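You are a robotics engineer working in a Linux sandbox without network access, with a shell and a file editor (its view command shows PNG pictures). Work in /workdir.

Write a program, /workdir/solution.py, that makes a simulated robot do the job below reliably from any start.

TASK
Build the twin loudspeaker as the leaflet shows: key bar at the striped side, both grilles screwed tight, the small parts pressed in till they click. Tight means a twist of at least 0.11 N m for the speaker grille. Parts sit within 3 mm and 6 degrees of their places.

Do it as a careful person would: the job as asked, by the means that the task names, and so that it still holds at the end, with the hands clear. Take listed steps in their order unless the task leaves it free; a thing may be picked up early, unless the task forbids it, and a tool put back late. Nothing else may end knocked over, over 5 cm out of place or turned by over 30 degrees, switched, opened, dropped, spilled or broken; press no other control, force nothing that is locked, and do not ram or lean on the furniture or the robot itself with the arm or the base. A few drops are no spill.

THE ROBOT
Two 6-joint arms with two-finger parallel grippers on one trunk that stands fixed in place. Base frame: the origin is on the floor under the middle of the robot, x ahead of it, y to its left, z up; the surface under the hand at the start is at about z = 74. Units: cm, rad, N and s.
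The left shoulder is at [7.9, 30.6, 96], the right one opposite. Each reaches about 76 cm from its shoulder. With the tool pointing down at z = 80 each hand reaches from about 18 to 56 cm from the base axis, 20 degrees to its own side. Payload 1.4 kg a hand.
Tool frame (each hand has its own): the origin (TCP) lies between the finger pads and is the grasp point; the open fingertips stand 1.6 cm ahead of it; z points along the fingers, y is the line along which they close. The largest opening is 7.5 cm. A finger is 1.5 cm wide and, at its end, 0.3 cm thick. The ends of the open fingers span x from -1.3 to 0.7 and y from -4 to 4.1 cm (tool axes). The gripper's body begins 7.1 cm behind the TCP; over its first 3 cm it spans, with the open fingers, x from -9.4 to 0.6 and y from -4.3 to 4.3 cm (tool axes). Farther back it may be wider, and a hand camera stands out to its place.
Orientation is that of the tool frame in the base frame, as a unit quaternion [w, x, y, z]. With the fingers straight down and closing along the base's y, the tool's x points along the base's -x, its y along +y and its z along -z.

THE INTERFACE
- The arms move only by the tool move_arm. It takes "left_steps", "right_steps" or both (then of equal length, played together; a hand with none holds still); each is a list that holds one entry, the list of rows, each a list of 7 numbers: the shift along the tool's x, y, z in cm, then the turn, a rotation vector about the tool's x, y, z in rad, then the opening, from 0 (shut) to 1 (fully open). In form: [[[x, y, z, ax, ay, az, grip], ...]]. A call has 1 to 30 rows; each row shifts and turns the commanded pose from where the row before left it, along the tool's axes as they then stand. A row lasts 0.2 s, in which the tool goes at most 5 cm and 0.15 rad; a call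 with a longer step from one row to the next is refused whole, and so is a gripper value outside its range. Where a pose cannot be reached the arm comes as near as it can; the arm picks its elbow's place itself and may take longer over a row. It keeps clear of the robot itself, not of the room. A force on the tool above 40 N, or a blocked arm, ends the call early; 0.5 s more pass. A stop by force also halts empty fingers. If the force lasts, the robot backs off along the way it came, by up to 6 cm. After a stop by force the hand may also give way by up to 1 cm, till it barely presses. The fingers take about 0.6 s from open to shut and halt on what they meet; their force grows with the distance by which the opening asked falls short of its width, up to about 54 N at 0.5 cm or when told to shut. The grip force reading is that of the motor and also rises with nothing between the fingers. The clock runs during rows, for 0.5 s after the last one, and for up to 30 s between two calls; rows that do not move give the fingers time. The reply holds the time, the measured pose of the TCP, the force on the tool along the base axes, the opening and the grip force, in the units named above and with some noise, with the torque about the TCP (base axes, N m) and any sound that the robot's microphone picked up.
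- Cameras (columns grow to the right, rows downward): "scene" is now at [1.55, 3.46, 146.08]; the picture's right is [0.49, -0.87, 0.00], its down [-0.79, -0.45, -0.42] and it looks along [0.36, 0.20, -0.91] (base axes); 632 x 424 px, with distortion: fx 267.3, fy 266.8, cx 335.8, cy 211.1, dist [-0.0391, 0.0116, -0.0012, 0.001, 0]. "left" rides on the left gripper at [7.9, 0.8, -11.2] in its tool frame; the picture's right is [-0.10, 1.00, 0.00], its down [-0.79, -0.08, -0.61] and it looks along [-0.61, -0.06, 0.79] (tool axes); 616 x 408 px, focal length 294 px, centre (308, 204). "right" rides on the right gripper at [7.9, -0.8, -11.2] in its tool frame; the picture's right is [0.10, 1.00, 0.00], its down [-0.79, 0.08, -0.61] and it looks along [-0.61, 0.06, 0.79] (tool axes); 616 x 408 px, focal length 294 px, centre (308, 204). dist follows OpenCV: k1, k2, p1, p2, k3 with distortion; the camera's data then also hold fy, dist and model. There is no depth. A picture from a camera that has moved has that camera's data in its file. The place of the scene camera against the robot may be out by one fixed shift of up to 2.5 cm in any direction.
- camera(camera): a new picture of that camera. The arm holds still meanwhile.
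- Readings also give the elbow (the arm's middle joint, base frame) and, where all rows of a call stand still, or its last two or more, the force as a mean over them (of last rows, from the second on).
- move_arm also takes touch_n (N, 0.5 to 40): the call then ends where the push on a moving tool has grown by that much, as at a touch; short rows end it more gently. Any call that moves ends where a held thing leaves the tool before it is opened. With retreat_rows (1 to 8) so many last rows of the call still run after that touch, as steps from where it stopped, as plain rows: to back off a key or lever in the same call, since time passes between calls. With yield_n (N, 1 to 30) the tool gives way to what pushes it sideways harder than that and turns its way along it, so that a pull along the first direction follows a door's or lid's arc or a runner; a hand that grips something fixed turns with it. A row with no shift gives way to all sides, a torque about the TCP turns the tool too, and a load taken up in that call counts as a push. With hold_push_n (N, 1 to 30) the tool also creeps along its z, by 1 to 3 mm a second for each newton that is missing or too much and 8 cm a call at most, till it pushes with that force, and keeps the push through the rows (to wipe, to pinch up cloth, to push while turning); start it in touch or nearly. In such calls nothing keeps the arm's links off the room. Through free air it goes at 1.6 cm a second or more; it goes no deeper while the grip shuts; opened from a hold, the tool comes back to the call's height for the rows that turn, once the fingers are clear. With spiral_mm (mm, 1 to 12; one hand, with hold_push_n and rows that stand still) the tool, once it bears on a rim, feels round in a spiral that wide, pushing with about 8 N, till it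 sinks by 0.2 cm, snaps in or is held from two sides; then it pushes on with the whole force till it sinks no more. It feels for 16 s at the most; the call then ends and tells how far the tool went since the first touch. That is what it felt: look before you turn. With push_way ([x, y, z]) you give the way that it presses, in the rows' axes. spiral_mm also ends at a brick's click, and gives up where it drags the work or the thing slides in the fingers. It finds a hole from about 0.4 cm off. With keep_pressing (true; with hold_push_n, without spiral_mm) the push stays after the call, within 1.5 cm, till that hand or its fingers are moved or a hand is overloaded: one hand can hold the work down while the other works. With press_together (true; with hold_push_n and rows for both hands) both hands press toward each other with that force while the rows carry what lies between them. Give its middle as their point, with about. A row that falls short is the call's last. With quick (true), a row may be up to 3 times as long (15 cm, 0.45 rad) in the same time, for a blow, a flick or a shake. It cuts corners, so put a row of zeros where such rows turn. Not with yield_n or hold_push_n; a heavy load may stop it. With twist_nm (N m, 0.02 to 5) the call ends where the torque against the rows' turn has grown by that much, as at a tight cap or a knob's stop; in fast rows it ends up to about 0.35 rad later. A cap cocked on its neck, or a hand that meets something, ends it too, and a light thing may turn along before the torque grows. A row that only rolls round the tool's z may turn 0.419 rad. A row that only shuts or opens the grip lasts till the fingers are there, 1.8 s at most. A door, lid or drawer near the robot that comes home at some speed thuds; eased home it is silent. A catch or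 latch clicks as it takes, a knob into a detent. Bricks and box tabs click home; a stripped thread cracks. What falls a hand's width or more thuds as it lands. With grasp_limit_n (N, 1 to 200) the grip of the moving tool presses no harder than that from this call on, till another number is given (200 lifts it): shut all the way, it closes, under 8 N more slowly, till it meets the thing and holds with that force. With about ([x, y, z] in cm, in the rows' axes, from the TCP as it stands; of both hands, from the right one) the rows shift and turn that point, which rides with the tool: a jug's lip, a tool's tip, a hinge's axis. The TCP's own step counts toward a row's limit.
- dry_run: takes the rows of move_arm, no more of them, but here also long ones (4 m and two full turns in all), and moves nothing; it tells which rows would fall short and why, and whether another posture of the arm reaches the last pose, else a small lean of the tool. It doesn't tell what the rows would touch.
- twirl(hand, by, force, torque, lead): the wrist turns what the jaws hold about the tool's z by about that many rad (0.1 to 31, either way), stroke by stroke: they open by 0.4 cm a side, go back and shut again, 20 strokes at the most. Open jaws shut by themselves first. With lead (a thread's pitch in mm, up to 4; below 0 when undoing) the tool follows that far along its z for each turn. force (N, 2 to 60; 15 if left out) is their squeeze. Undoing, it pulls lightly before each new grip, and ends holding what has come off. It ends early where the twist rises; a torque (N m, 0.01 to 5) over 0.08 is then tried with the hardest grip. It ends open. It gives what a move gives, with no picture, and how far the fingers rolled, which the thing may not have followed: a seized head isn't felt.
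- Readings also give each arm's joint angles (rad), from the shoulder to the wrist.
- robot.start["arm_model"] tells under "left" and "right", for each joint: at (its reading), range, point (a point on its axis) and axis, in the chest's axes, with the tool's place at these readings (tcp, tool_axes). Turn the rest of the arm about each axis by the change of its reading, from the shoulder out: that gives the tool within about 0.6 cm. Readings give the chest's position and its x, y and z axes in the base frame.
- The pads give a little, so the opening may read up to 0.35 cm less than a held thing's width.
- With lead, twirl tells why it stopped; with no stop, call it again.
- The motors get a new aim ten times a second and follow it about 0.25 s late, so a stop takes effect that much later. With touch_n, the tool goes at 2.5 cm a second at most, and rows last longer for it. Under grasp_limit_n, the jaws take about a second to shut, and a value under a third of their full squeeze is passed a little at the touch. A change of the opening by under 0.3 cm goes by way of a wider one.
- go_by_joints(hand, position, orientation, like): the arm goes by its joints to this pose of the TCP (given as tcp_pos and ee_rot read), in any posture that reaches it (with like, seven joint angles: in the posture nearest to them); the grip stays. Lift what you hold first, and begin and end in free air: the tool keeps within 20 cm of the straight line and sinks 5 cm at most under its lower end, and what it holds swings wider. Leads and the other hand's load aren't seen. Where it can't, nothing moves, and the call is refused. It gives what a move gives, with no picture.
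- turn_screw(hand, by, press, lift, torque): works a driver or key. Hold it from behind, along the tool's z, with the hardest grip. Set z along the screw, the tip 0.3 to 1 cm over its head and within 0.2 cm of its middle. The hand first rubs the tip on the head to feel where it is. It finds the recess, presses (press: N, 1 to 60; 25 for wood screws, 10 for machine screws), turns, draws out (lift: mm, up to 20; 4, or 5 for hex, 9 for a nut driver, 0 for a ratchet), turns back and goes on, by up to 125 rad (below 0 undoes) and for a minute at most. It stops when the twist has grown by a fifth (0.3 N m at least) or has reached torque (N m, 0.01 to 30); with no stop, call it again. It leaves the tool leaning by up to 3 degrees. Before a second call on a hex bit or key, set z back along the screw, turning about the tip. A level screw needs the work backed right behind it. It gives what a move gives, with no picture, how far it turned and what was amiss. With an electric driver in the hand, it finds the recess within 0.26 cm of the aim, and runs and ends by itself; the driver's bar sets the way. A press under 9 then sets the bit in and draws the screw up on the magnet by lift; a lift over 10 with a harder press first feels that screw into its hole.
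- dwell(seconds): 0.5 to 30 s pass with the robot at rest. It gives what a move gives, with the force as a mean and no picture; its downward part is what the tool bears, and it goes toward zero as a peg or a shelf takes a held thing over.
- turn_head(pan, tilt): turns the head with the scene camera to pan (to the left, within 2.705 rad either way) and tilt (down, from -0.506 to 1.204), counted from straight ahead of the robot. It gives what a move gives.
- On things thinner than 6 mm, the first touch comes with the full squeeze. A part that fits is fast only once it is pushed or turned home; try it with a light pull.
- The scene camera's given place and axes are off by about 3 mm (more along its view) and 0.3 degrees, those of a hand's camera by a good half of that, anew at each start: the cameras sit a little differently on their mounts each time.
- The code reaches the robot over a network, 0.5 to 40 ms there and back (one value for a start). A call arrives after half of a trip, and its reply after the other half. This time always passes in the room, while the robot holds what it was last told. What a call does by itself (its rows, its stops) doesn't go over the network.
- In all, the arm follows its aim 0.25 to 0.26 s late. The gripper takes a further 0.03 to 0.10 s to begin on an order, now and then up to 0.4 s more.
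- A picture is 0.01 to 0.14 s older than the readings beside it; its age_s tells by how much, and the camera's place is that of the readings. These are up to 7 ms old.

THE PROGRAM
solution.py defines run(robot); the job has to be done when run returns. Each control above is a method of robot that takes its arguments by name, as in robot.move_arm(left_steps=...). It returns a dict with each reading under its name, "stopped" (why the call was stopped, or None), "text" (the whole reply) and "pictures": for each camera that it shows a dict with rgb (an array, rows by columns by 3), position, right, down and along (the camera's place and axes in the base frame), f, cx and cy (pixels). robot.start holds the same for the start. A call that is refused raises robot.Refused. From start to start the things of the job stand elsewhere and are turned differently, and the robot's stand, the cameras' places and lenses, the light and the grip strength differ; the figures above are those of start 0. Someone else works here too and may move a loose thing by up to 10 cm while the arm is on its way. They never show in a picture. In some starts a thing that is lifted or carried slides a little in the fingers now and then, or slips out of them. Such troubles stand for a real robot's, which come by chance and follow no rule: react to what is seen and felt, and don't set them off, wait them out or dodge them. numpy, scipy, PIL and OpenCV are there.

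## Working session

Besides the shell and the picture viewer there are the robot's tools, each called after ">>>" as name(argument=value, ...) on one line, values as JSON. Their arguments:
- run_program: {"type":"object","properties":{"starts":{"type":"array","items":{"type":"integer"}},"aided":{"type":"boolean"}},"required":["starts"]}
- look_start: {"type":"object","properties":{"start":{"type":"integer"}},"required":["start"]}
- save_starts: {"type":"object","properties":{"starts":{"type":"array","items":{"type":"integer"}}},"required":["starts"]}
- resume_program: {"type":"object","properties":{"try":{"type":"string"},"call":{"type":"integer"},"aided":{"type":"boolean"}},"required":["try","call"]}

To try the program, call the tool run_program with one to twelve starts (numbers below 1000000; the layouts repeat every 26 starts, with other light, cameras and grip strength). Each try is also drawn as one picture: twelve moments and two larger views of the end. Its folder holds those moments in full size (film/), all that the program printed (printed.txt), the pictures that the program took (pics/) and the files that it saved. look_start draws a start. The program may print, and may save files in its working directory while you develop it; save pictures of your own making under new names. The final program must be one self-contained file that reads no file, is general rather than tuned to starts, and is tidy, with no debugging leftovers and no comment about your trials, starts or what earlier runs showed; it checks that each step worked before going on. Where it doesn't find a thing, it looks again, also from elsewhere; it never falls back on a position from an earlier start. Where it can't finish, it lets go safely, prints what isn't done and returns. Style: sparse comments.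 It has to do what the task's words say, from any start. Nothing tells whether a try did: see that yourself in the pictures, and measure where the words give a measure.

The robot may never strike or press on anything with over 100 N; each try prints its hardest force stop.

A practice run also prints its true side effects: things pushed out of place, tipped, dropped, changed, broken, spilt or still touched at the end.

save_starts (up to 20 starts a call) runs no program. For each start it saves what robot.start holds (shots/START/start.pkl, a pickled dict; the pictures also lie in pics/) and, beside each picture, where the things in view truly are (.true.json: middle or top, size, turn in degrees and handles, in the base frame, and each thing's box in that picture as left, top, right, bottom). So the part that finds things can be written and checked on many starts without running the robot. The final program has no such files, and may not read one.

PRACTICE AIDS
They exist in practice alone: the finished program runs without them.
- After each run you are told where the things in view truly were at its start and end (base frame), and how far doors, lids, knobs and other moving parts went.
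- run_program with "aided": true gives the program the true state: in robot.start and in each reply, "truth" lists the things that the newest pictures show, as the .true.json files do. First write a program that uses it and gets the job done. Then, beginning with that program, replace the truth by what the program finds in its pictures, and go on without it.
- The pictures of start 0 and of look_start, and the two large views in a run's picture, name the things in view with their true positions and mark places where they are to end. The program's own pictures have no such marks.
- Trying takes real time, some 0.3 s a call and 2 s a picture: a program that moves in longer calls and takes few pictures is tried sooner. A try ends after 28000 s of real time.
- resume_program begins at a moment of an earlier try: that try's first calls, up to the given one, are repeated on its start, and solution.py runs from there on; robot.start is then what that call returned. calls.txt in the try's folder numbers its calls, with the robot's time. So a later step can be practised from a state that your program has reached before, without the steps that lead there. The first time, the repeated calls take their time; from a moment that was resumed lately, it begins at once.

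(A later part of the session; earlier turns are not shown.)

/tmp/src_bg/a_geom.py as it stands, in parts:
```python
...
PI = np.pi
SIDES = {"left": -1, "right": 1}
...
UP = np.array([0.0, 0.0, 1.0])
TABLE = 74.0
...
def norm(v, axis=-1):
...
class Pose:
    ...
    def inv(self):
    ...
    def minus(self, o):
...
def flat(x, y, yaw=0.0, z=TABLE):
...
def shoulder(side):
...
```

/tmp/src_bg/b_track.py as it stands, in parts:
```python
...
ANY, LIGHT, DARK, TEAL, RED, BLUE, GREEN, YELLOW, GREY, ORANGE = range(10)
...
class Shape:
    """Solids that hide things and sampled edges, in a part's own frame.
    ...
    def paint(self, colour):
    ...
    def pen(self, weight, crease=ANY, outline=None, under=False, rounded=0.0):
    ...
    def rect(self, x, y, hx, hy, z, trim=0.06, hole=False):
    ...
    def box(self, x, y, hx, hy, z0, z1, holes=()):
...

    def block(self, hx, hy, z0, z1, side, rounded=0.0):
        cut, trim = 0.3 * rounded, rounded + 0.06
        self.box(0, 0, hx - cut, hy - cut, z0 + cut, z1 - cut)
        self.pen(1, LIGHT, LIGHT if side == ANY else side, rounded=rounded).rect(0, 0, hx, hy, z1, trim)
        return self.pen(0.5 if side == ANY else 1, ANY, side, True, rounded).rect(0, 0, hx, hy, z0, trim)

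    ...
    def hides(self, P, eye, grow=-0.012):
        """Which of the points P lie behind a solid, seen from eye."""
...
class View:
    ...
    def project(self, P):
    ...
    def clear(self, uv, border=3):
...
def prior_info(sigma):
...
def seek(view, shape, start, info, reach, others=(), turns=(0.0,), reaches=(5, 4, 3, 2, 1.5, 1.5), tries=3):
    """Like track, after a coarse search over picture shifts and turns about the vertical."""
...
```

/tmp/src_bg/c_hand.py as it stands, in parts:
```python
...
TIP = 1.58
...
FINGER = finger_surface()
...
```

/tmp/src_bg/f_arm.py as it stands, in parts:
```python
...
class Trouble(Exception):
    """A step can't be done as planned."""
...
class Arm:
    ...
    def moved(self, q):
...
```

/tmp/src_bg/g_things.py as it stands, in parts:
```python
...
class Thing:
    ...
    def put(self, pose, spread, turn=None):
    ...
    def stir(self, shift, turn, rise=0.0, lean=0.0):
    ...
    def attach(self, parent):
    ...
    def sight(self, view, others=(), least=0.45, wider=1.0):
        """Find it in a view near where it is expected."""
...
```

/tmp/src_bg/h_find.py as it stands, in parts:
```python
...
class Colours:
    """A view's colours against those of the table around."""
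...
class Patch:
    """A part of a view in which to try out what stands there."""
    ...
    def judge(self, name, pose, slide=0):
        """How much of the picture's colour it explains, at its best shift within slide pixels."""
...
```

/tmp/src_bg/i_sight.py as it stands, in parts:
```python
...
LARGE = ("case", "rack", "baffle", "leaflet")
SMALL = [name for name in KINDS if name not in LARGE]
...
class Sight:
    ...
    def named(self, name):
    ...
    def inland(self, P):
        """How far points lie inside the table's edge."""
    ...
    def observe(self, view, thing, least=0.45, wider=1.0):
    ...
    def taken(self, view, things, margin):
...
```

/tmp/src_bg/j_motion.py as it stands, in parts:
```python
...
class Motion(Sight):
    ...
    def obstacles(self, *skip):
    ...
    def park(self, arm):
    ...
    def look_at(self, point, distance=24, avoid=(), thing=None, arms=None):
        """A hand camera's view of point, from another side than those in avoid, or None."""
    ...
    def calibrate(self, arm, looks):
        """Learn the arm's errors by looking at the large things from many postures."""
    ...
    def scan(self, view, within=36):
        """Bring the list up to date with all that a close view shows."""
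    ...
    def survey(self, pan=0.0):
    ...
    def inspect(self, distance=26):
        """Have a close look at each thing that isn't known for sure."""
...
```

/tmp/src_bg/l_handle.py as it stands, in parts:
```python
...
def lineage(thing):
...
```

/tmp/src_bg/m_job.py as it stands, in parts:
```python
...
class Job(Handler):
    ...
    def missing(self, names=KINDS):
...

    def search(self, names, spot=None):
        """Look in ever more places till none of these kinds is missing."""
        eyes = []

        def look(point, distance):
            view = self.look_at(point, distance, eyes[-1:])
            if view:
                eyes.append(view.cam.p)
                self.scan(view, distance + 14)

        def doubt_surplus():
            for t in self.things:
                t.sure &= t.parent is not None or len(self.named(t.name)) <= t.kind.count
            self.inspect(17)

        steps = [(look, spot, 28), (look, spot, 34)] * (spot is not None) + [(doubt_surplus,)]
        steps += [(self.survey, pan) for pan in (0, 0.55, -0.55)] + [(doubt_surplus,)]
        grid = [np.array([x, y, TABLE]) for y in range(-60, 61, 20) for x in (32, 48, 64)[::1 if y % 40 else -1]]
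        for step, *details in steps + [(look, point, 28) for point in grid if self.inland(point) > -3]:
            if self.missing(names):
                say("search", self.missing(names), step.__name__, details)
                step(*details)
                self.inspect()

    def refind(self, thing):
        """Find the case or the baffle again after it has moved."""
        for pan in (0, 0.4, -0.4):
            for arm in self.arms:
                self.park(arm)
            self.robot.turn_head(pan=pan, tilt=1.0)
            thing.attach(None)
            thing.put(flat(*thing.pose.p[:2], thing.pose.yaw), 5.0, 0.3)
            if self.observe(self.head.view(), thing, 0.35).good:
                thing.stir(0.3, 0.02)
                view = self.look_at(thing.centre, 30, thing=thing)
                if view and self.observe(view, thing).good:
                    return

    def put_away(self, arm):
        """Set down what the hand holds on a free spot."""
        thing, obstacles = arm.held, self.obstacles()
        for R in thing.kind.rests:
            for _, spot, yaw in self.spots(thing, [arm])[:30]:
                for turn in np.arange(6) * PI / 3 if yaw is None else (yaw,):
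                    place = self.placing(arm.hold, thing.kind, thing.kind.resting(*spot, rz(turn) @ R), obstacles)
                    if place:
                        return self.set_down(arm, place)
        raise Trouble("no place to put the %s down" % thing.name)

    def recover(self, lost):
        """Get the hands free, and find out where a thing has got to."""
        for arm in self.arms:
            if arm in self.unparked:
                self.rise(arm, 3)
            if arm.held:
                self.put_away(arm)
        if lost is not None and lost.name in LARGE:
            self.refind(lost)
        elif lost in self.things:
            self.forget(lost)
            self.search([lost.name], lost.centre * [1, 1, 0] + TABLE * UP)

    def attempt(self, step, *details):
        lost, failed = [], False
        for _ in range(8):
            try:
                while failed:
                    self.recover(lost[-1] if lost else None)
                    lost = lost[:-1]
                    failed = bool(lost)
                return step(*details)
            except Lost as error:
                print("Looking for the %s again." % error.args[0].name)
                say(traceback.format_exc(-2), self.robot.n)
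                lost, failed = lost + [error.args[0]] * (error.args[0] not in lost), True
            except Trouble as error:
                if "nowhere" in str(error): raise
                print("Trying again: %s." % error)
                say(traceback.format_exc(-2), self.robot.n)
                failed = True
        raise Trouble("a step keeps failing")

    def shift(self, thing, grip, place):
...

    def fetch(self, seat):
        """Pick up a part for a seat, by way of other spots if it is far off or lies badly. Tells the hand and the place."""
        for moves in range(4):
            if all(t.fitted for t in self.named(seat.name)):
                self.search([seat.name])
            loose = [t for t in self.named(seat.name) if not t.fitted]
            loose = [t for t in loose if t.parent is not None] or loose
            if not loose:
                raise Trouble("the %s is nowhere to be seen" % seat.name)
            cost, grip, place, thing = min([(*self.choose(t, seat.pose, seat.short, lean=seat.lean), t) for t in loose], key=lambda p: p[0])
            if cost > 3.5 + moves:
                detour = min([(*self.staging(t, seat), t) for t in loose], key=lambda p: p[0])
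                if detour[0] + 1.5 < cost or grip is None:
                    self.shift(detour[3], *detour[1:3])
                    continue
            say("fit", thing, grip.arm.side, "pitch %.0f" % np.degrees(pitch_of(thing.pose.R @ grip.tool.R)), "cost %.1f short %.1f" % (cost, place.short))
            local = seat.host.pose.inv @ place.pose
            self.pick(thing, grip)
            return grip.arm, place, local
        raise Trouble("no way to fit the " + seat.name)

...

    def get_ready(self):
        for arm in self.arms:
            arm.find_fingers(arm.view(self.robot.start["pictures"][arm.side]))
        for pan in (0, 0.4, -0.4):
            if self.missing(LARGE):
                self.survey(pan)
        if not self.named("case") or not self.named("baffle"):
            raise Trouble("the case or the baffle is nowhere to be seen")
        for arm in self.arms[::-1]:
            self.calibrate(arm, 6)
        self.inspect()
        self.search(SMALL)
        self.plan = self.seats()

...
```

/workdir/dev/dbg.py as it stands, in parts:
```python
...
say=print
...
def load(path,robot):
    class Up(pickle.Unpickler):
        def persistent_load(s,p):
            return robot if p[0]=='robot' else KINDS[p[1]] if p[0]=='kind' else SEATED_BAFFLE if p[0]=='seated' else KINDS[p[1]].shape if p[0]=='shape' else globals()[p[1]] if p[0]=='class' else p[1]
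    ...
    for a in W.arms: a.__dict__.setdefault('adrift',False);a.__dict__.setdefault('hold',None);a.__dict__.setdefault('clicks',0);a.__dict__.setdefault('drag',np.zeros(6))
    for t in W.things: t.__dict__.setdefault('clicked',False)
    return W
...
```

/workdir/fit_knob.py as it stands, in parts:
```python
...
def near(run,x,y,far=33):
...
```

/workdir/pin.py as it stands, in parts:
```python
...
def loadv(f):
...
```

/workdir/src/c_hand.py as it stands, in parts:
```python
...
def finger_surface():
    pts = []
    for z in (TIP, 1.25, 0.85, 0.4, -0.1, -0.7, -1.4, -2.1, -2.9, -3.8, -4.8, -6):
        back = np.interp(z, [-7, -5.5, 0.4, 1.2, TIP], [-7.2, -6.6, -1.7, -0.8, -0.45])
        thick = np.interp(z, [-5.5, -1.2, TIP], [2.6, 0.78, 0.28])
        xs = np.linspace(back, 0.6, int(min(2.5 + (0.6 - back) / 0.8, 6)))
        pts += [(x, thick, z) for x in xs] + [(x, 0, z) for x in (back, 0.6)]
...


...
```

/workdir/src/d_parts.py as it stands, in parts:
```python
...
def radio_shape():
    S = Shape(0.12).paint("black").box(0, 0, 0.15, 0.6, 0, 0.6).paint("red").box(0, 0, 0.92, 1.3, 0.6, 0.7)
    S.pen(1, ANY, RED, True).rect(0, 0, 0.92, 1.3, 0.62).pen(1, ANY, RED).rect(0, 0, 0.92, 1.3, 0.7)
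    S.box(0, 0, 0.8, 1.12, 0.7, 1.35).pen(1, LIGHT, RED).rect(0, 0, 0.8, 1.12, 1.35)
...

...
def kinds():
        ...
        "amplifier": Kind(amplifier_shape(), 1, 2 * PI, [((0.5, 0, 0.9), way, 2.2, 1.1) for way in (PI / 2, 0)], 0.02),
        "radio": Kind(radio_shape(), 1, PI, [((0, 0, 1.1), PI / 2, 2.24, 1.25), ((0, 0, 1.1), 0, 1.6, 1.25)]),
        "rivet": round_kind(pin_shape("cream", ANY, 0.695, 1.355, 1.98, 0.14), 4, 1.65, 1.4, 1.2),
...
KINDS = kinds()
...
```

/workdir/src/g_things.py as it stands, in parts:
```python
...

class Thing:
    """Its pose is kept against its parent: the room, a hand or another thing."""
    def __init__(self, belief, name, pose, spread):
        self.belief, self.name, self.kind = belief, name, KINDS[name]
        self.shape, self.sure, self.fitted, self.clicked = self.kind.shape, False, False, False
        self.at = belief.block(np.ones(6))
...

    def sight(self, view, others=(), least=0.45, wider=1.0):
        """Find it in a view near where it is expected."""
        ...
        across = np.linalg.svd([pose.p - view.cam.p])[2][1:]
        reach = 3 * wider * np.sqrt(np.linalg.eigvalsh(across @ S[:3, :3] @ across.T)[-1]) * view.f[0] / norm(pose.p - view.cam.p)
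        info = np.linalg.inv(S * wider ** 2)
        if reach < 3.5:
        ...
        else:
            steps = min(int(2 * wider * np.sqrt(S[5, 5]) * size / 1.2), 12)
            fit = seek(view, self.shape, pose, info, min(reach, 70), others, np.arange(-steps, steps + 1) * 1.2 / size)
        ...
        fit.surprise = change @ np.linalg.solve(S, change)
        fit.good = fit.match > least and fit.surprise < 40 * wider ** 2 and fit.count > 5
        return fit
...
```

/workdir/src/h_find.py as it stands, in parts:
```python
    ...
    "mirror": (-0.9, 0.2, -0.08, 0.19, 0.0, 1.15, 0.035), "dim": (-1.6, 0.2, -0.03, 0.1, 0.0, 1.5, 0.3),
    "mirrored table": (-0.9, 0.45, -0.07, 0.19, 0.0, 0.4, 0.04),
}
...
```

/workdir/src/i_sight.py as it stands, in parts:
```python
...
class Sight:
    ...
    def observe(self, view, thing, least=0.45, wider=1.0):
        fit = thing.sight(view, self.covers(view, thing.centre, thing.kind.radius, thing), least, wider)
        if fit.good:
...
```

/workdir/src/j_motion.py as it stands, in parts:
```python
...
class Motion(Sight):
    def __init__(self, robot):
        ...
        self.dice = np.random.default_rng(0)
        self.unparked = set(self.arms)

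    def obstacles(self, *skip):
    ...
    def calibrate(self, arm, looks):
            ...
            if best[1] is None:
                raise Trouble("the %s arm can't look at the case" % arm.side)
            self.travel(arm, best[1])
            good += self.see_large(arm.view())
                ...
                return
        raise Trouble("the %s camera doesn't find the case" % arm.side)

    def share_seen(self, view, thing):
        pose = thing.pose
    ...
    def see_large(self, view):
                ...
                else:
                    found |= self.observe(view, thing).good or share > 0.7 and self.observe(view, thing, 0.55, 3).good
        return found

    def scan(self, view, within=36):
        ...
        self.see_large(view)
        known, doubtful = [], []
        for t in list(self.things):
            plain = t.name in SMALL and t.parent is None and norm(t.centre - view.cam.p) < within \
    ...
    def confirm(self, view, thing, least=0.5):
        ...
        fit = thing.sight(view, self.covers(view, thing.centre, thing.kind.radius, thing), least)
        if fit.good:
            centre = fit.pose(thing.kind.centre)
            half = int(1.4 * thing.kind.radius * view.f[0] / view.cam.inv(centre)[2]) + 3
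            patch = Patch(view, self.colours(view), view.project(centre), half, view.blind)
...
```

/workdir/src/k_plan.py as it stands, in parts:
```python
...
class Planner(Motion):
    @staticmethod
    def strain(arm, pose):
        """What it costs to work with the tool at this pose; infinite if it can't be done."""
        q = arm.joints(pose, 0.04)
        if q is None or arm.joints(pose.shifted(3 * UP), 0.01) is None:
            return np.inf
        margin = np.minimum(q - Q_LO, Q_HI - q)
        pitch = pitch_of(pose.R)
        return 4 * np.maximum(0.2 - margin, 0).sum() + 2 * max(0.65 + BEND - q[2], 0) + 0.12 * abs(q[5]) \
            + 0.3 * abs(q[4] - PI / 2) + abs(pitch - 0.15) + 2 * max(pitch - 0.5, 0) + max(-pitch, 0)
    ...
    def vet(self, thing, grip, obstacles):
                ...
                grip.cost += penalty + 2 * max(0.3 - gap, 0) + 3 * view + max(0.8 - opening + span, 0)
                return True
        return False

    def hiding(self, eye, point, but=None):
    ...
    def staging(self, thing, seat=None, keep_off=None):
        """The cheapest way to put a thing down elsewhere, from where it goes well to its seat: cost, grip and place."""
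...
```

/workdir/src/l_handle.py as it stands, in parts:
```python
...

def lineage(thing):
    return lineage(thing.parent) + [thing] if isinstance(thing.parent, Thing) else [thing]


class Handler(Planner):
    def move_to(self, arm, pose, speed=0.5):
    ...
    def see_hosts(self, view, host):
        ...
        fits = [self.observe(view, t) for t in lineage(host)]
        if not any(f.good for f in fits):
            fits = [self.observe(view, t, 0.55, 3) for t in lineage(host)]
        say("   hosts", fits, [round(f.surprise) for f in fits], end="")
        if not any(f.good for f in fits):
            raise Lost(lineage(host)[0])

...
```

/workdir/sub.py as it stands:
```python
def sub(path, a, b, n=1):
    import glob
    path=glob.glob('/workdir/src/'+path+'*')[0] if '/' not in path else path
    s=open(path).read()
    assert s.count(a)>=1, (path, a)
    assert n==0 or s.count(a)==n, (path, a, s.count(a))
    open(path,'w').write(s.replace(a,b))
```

View /workdir/v/a.png

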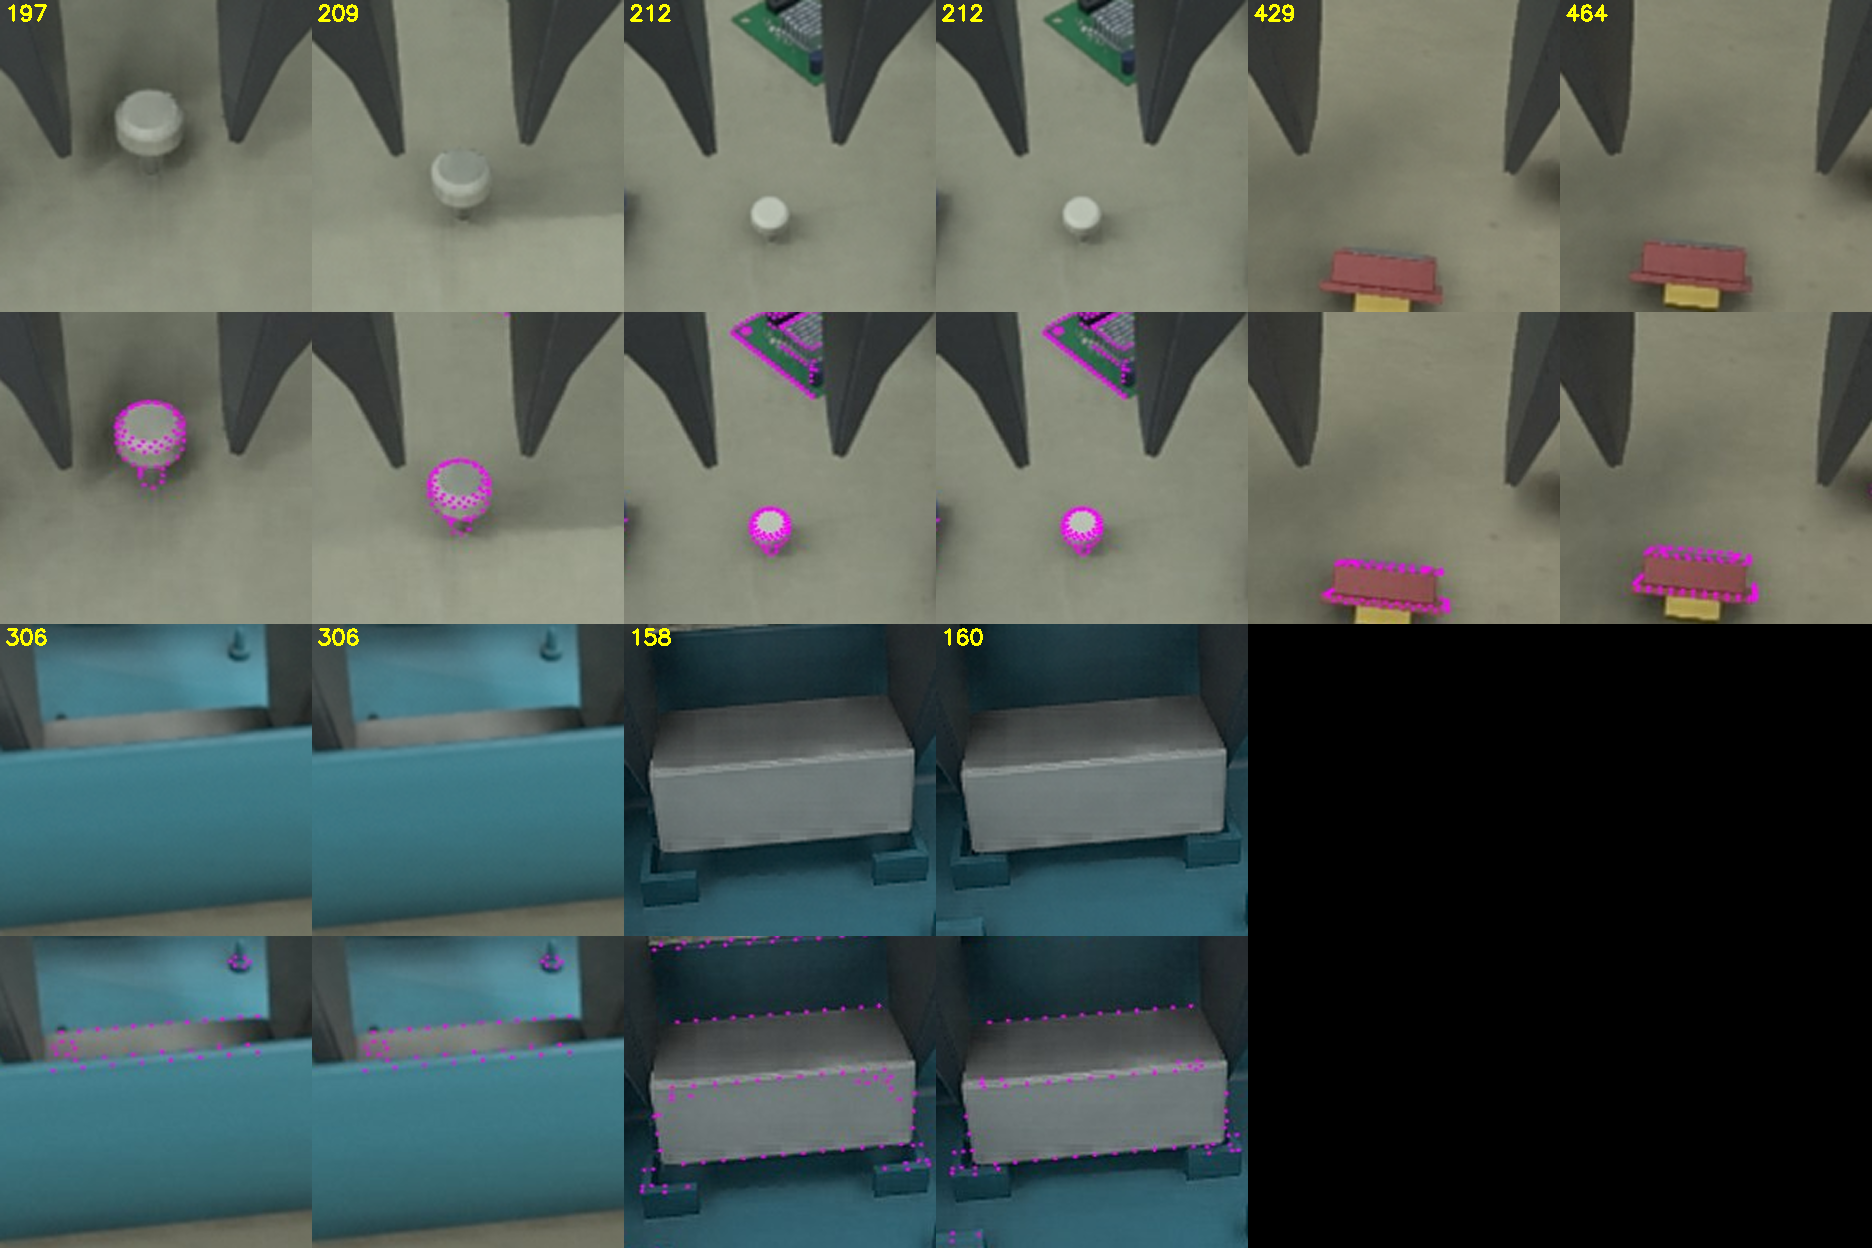

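```bash
cd /workdir; cat > e1.py <<'E'
from sub import sub
sub('c_','''    for z in (TIP, 1.25, 0.85, 0.4, -0.1, -0.7, -1.4, -2.1, -2.9, -3.8, -4.8, -6):
''','''    for i, z in enumerate(np.r_[np.arange(TIP, -3, -0.22), -3.3, -3.8, -4.3, -4.8, -5.4, -6]):
''')
sub('c_','''int(min(2.5 + (0.6 - back) / 0.8, 6)))''','''2 if i % 3 else int(min(2.5 + (0.6 - back) / 0.8, 6)))''')
sub('d_','''Shape(0.12).paint("black").box(0, 0, 0.15, 0.6, 0, 0.6).paint("red").box(0, 0, 0.92, 1.3, 0.6, 0.7)
''','''Shape(0.12).paint("gold").box(0, 0, 0.15, 0.6, 0, 0.6).pen(0.5, ANY, YELLOW, True).rect(0, 0, 0.15, 0.6, 0.03)
    S.paint("red").box(0, 0, 0.92, 1.3, 0.6, 0.7)
''')
sub('h_','''    "mirrored table":''','''    "gold": (-1.2, 0.3, 0.2, -0.55, 0.3, 1.3, 0.08), "mirrored table":''')
sub('d_','''[((0, 0, 1.1), PI / 2, 2.24, 1.25), ((0, 0, 1.1), 0, 1.6, 1.25)]''','''[((0, 0, 1.15), PI / 2, 2.24, 1.33), ((0, 0, 1.15), 0, 1.6, 1.33)]''')
sub('j_','''        if fit.good:
            centre = fit.pose(thing.kind.centre)
''','''        if fit.good and not (thing.sure and fit.match > 0.62):
            centre = fit.pose(thing.kind.centre)
''')
sub('j_','''                    found |= self.observe(view, thing).good or share > 0.7 and self.observe(view, thing, 0.55, 3).good
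        return found
''','''                    good = self.observe(view, thing).good or share > 0.6 and self.follow(view, thing)
                    thing.astray = not good and (thing.astray or share > 0.8)
                    found |= good
        return found

    def follow(self, view, thing):
        """Observe a large thing that may have been pushed a little, with what is built into it."""
        root, kept = lineage(thing)[0], self.belief.P.copy()
        root.stir(1.2, 0.06)
        if self.observe(view, thing, 0.55).good:
            return True
        self.belief.P = kept
        return False
''')
sub('l_','''def lineage(thing):
    return lineage(thing.parent) + [thing] if isinstance(thing.parent, Thing) else [thing]


''','')
sub('g_','''class Thing:''','''def lineage(thing):
    return lineage(thing.parent) + [thing] if isinstance(thing.parent, Thing) else [thing]


class Thing:''')
sub('g_','''self.shape, self.sure, self.fitted, self.clicked = self.kind.shape, False, False, False''','''self.shape, self.sure, self.fitted, self.clicked, self.astray = self.kind.shape, False, False, False, False''')
sub('l_','''        if not any(f.good for f in fits):
            fits = [self.observe(view, t, 0.55, 3) for t in lineage(host)]
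        say("   hosts", fits, [round(f.surprise) for f in fits], end="")
        if not any(f.good for f in fits):
            raise''','''        say("   hosts", fits, [round(f.surprise) for f in fits], end="")
        if not any(f.good for f in fits) and not any(self.follow(view, t) for t in lineage(host) if t.name in LARGE):
            raise''')
sub('g_','''    def sight(self, view, others=(), least=0.45, wider=1.0):''','''    def sight(self, view, others=(), least=0.45):''')
sub('g_','3 * wider * np','3 * np');sub('g_','inv(S * wider ** 2)','inv(S)');sub('g_','2 * wider * np','2 * np');sub('g_','40 * wider ** 2','40')
sub('i_','least=0.45, wider=1.0','least=0.45');sub('i_','least, wider)','least)')
# seen map
sub('j_','''TRUNK = ''','''CELLS = np.array([(x, y, TABLE + 0.8) for x in np.arange(18, 86, 3.0) for y in np.arange(-90, 91, 3.0)])
TRUNK = ''')
sub('j_','''        self.unparked = set(self.arms)
''','''        self.unparked, self.unseen = set(self.arms), np.ones(len(CELLS))
''')
sub('j_','''        known, doubtful = [], []
''','''        near = np.flatnonzero((norm(CELLS - view.cam.p) < within) & (view.cam.inv(CELLS)[:, 2] > 5))
        self.unseen[near[self.in_sight(view, CELLS[near], self.things, 12)]] *= 0.2
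        known, doubtful = [], []
''')
sub('j_','''    def share_seen(self''','''    @staticmethod
    def in_sight(view, P, things, margin):
        seen = view.clear(view.project(P), margin)
        for t in things:
            if t.name in LARGE:
                seen &= ~t.shape.hides(t.pose.inv(P), t.pose.inv(view.cam.p), 0.5)
        return seen

    def share_seen(self''')
old=open('src/m_job.py').read();a=old.index('    def search(');b=old.index('    def put_away(')
new='''    def sweep_table(self, names, least):
        """Look where the least has been seen so far, till nothing is missing or that is no longer worth it."""
        reach = np.min([norm(CELLS[:, :2] - shoulder(side)[:2]) for side in SIDES], 0)
        free, eyes = (self.inland(CELLS) > 1) & (reach < 79), []
        for t in self.things:
            if t.name in LARGE:
                Q = t.pose.inv(CELLS)[:, :2]
                free &= ((Q < t.kind.hull.min(0)[:2] - 1) | (Q > t.kind.hull.max(0)[:2] + 1)).any(1)
        cells = CELLS[free]
        apart = norm(cells[:, None] - cells)
        while self.missing(names) and len(eyes) < 24:
            worth = self.unseen[free] * (2 + np.exp(-(apart / 9) ** 2) @ self.unseen[free]) ** 0.5
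            if worth.max() < least:
                return
            point = cells[np.argmax(worth - (0.01 * norm(cells - eyes[-1]) if eyes else 0))]
            say("search", self.missing(names), point, "%.2f" % worth.max())
            view = self.look_at(point, 26, eyes)
            self.unseen[norm(CELLS - point) < 5] *= 0.4
            if view:
                eyes.append(view.cam.p)
                self.scan(view, 42)
                self.inspect()

    def doubt_surplus(self):
        for t in self.things:
            t.sure &= t.parent is not None or t.name in LARGE or len(self.named(t.name)) <= t.kind.count
        self.inspect(17)

    def search(self, names, spot=None, least=0.25):
        """Look in ever more places till none of these kinds is missing."""
        if spot is not None:
            self.unseen = np.maximum(self.unseen, 0.15 + np.exp(-(norm(CELLS - spot) / 11) ** 2))
            self.sweep_table(names, 1.2)
        for pan in (0, 0.55, -0.55):
            if self.missing(names):
                self.survey(pan)
                self.inspect()
        self.doubt_surplus()
        self.sweep_table(names, least)

    def refind(self, thing):
        """Find a large thing again after it has moved."""
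        for pan in (0, 0.4, -0.4):
            for arm in self.arms:
                self.park(arm)
            self.robot.turn_head(pan=pan, tilt=1.0)
            thing.attach(None)
            thing.put(flat(*thing.pose.p[:2], thing.pose.yaw), 5.0, 0.3)
            if self.observe(self.head.view(), thing, 0.35).good:
                thing.stir(0.3, 0.02)
                view = self.look_at(thing.centre, 30, thing=thing)
                if view and self.observe(view, thing).good:
                    break
        thing.astray = False

'''
open('src/m_job.py','w').write(old[:a]+new+old[b:])
sub('m_','''        thing, obstacles = arm.held, self.obstacles()
''','''        thing, obstacles = arm.held, self.obstacles()
        arm.hold.tool = thing.local.inv
''')
sub('m_','''self.search([lost.name], lost.centre * [1, 1, 0] + TABLE * UP)''','''self.search([lost.name], lost.centre)''')
sub('m_','''                    failed = bool(lost)
''','''                    failed = bool(lost)
                for thing in [t for t in self.things if t.astray and t.parent is None]:
                    self.refind(thing)
''')
sub('m_','''                if detour[0] + 1.5 < cost or grip is None:
                    self.shift(detour[3], *detour[1:3])
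                    continue
''','''                if detour[0] + 1.5 < cost:
                    self.shift(detour[3], *detour[1:3])
                    continue
                if grip is None:
                    self.make_room(thing)
                    continue
''')
sub('m_','''    def fetch(self, seat):''','''    def make_room(self, thing):
        """Have another look at a part that can't be gripped and at its neighbours, and move the nearest one away."""
        def neighbours():
            return sorted((t for t in self.things if t.name in SMALL and t.parent is None and norm(t.centre - spot) < 10),
                          key=lambda t: norm(t.centre - spot) - t.kind.radius)

        spot, count = thing.centre, len(neighbours())
        for t in neighbours():
            t.sure = False
        self.inspect(19)
        if len(neighbours()) == count:
            for t in neighbours():
                grip, place = self.staging(t)[1:]
                if grip:
                    return self.shift(t, grip, place)

    def fetch(self, seat):''')
a='''        for pan in (0, 0.4, -0.4):
            if self.missing(LARGE):
                self.survey(pan)
        if not self.named("case") or not self.named("baffle"):
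            raise Trouble("the case or the baffle is nowhere to be seen")
        for arm in self.arms[::-1]:
            self.calibrate(arm, 6)
        self.inspect()
        self.search(SMALL)
'''
sub('m_',a,'''        blank = self.belief.x.copy(), self.belief.P.copy()
        for _ in range(4):
            self.belief.restart(*blank)
            if self.get_bearings():
                break
        else:
            raise Trouble("the case and the baffle can't be made out")
        self.inspect()
        self.search(SMALL, least=1.9)
''')
sub('m_','''    def get_ready(self):''','''    def get_bearings(self):
        """Find the large things and calibrate the arms on them. Tells whether they stood still meanwhile."""
        for pan in (0, 0.4, -0.4):
            if self.missing(LARGE):
                self.survey(pan)
        if not self.named("case") or not self.named("baffle"):
            return False
        large = [t for t in self.things if t.name in ("case", "baffle", "rack")]
        x, y = np.mean([t.centre[:2] for t in large], 0)
        self.robot.turn_head(pan=float(np.arctan2(y, x)), tilt=1.0)
        before = self.head.view()
        where, good = self.taken(before, large, 2), all(self.calibrate(arm, 6) for arm in self.arms[::-1])
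        for arm in self.arms:
            self.park(arm)
        change = cv2.blur(self.head.view().soft - before.soft, (3, 3))[where]
        say("bearings", good, (np.abs(change - np.median(change, 0)).max(1) > 20).sum(), self.robot.n)
        return good and (np.abs(change - np.median(change, 0)).max(1) > 20).sum() < 40

    def get_ready(self):''')
sub('j_','''                raise Trouble("the %s arm can't look at the case" % arm.side)
''','''                break
''')
sub('j_','''                return
        raise Trouble("the %s camera doesn't find the case" % arm.side)
''','''                return True
        return False
''')
sub('e_','''    def block(self''','''    def restart(self, x, P):
        self.x, self.P, self.things[:], self.spare = x.copy(), P.copy(), [], []

    def block(self''')
E
python e1.py; sed -i "s/for t in W.things: t.__dict__.setdefault('clicked',False)/for t in W.things: t.__dict__.setdefault('clicked',False);t.__dict__.setdefault('astray',False)\n    W.__dict__.setdefault('unseen',np.full(len(CELLS),.2));W.arms[0].body,W.arms[0].room=body_points('left');W.arms[1].body,W.arms[1].room=body_points('right')/" dev/dbg.py
grep -n "class View" -A32 src/b_track.py | grep -n "soft"; cat pin.py | head -20; cat > q1.py <<'E'
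from pin import *
np.set_printoptions(precision=2,suppress=True)
print(len(FINGER))
for run,n,name in (('030_start14',429,'radio'),('030_start14',464,'radio'),('030_start7',209,'rivet')):
    f='runs/%s/v%04d.pkl'%(run,n);d=pickle.load(open(f,'rb'));v=loadv(f)
    for m,p,R,*_ in d['things']:
        if m==name and norm(p-v.cam.p)<22:
            pose=Pose(p,R);t=pose.tilt>.01
            fit=seek(v,KINDS[m].shape,pose,prior_info([.15,.15,.05,.04*t+.001,.04*t+.001,.05]),8)
            C=Colours(v,~v.blind);c=fit.pose(KINDS[m].centre)
            g=Patch(v,C,v.project(c),40,v.blind).judge(m,fit.pose);u=np.rint(v.project(fit.pose([0,0,.3]))).astype(int)
            print(m,fit,fit.pose.minus(pose),np.degrees(fit.pose.tilt),'share',g.share,C.D[u[1],u[0]],C.D[tuple(np.rint(v.project(fit.pose([0,0,1.0]))).astype(int)[::-1])])
E
python q1.py
```

```text
14:172-        self.soft = cv2.GaussianBlur(self.rgb.astype(np.float32), (0, 0), 0.6)
15:173-        self.tone = 110 * np.log(1 + self.soft / 40)
from lib import *
import os
def loadv(f):
    d=pickle.load(open(f,'rb'));rgb=cv2.imdecode(d['rgb'],1)
    p,R=d['cam'];pic=dict(rgb=rgb,f=d['f'][0],fy=d['f'][1],cx=d['c'][0]+.5,cy=d['c'][1]+.5,position=p,right=R[:,0],down=R[:,1],along=R[:,2])
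    if d['dist'] is not None: pic['dist']=d['dist']
    v=View(pic);v.blind=np.unpackbits(d['blind'])[:v.h*v.w].reshape(v.h,v.w)>0
    v.things=[(n,Pose(p,R),s,f_,h) for n,p,R,s,f_,h in d['things']];v.side=d['side']
    return v
if __name__=='__main__':
  ims=[];c=[]
  for f in sorted(glob.glob('runs/01[678]_start*/v*.pkl')):
    d=pickle.load(open(f,'rb'))
    cs=[t for t in d['things'] if t[0]=='case' and t[3]]
    if not cs: continue
    case=Pose(cs[0][1],cs[0][2]);eye=case.inv(d['cam'][0])
    for a,b in ((1,1),(-1,-1),(1,-1),(-1,1)):
        P=np.array([4.8+a*2.7,-1.4+b*1.7,1.0])
        if not case_shape.__call__ : pass
        if KINDS['case'].shape.hides(P[None],eye)[0]: continue
138
radio match 0.46 of 91 [ 0.05  0.08 -0.01  0.01  0.01  0.01] 39.22095994625188 share 0.2638109 [ 0.1   0.14 -0.63] [-0.17  0.65  0.2 ]
radio match 0.37 of 87 [-0.02  0.12 -0.02  0.08  0.06  0.01] 39.65547810576657 share 0.24206796 [ 0.17  0.14 -0.62] [-0.18  0.65  0.19]
rivet match 0.57 of 63 [ 0.03 -0.06 -0.01  0.   -0.    0.  ] 0.003626479215961705 share 0.0436354 [-0.51 -0.   -0.03] [ 0.22 -0.    0.05]
```

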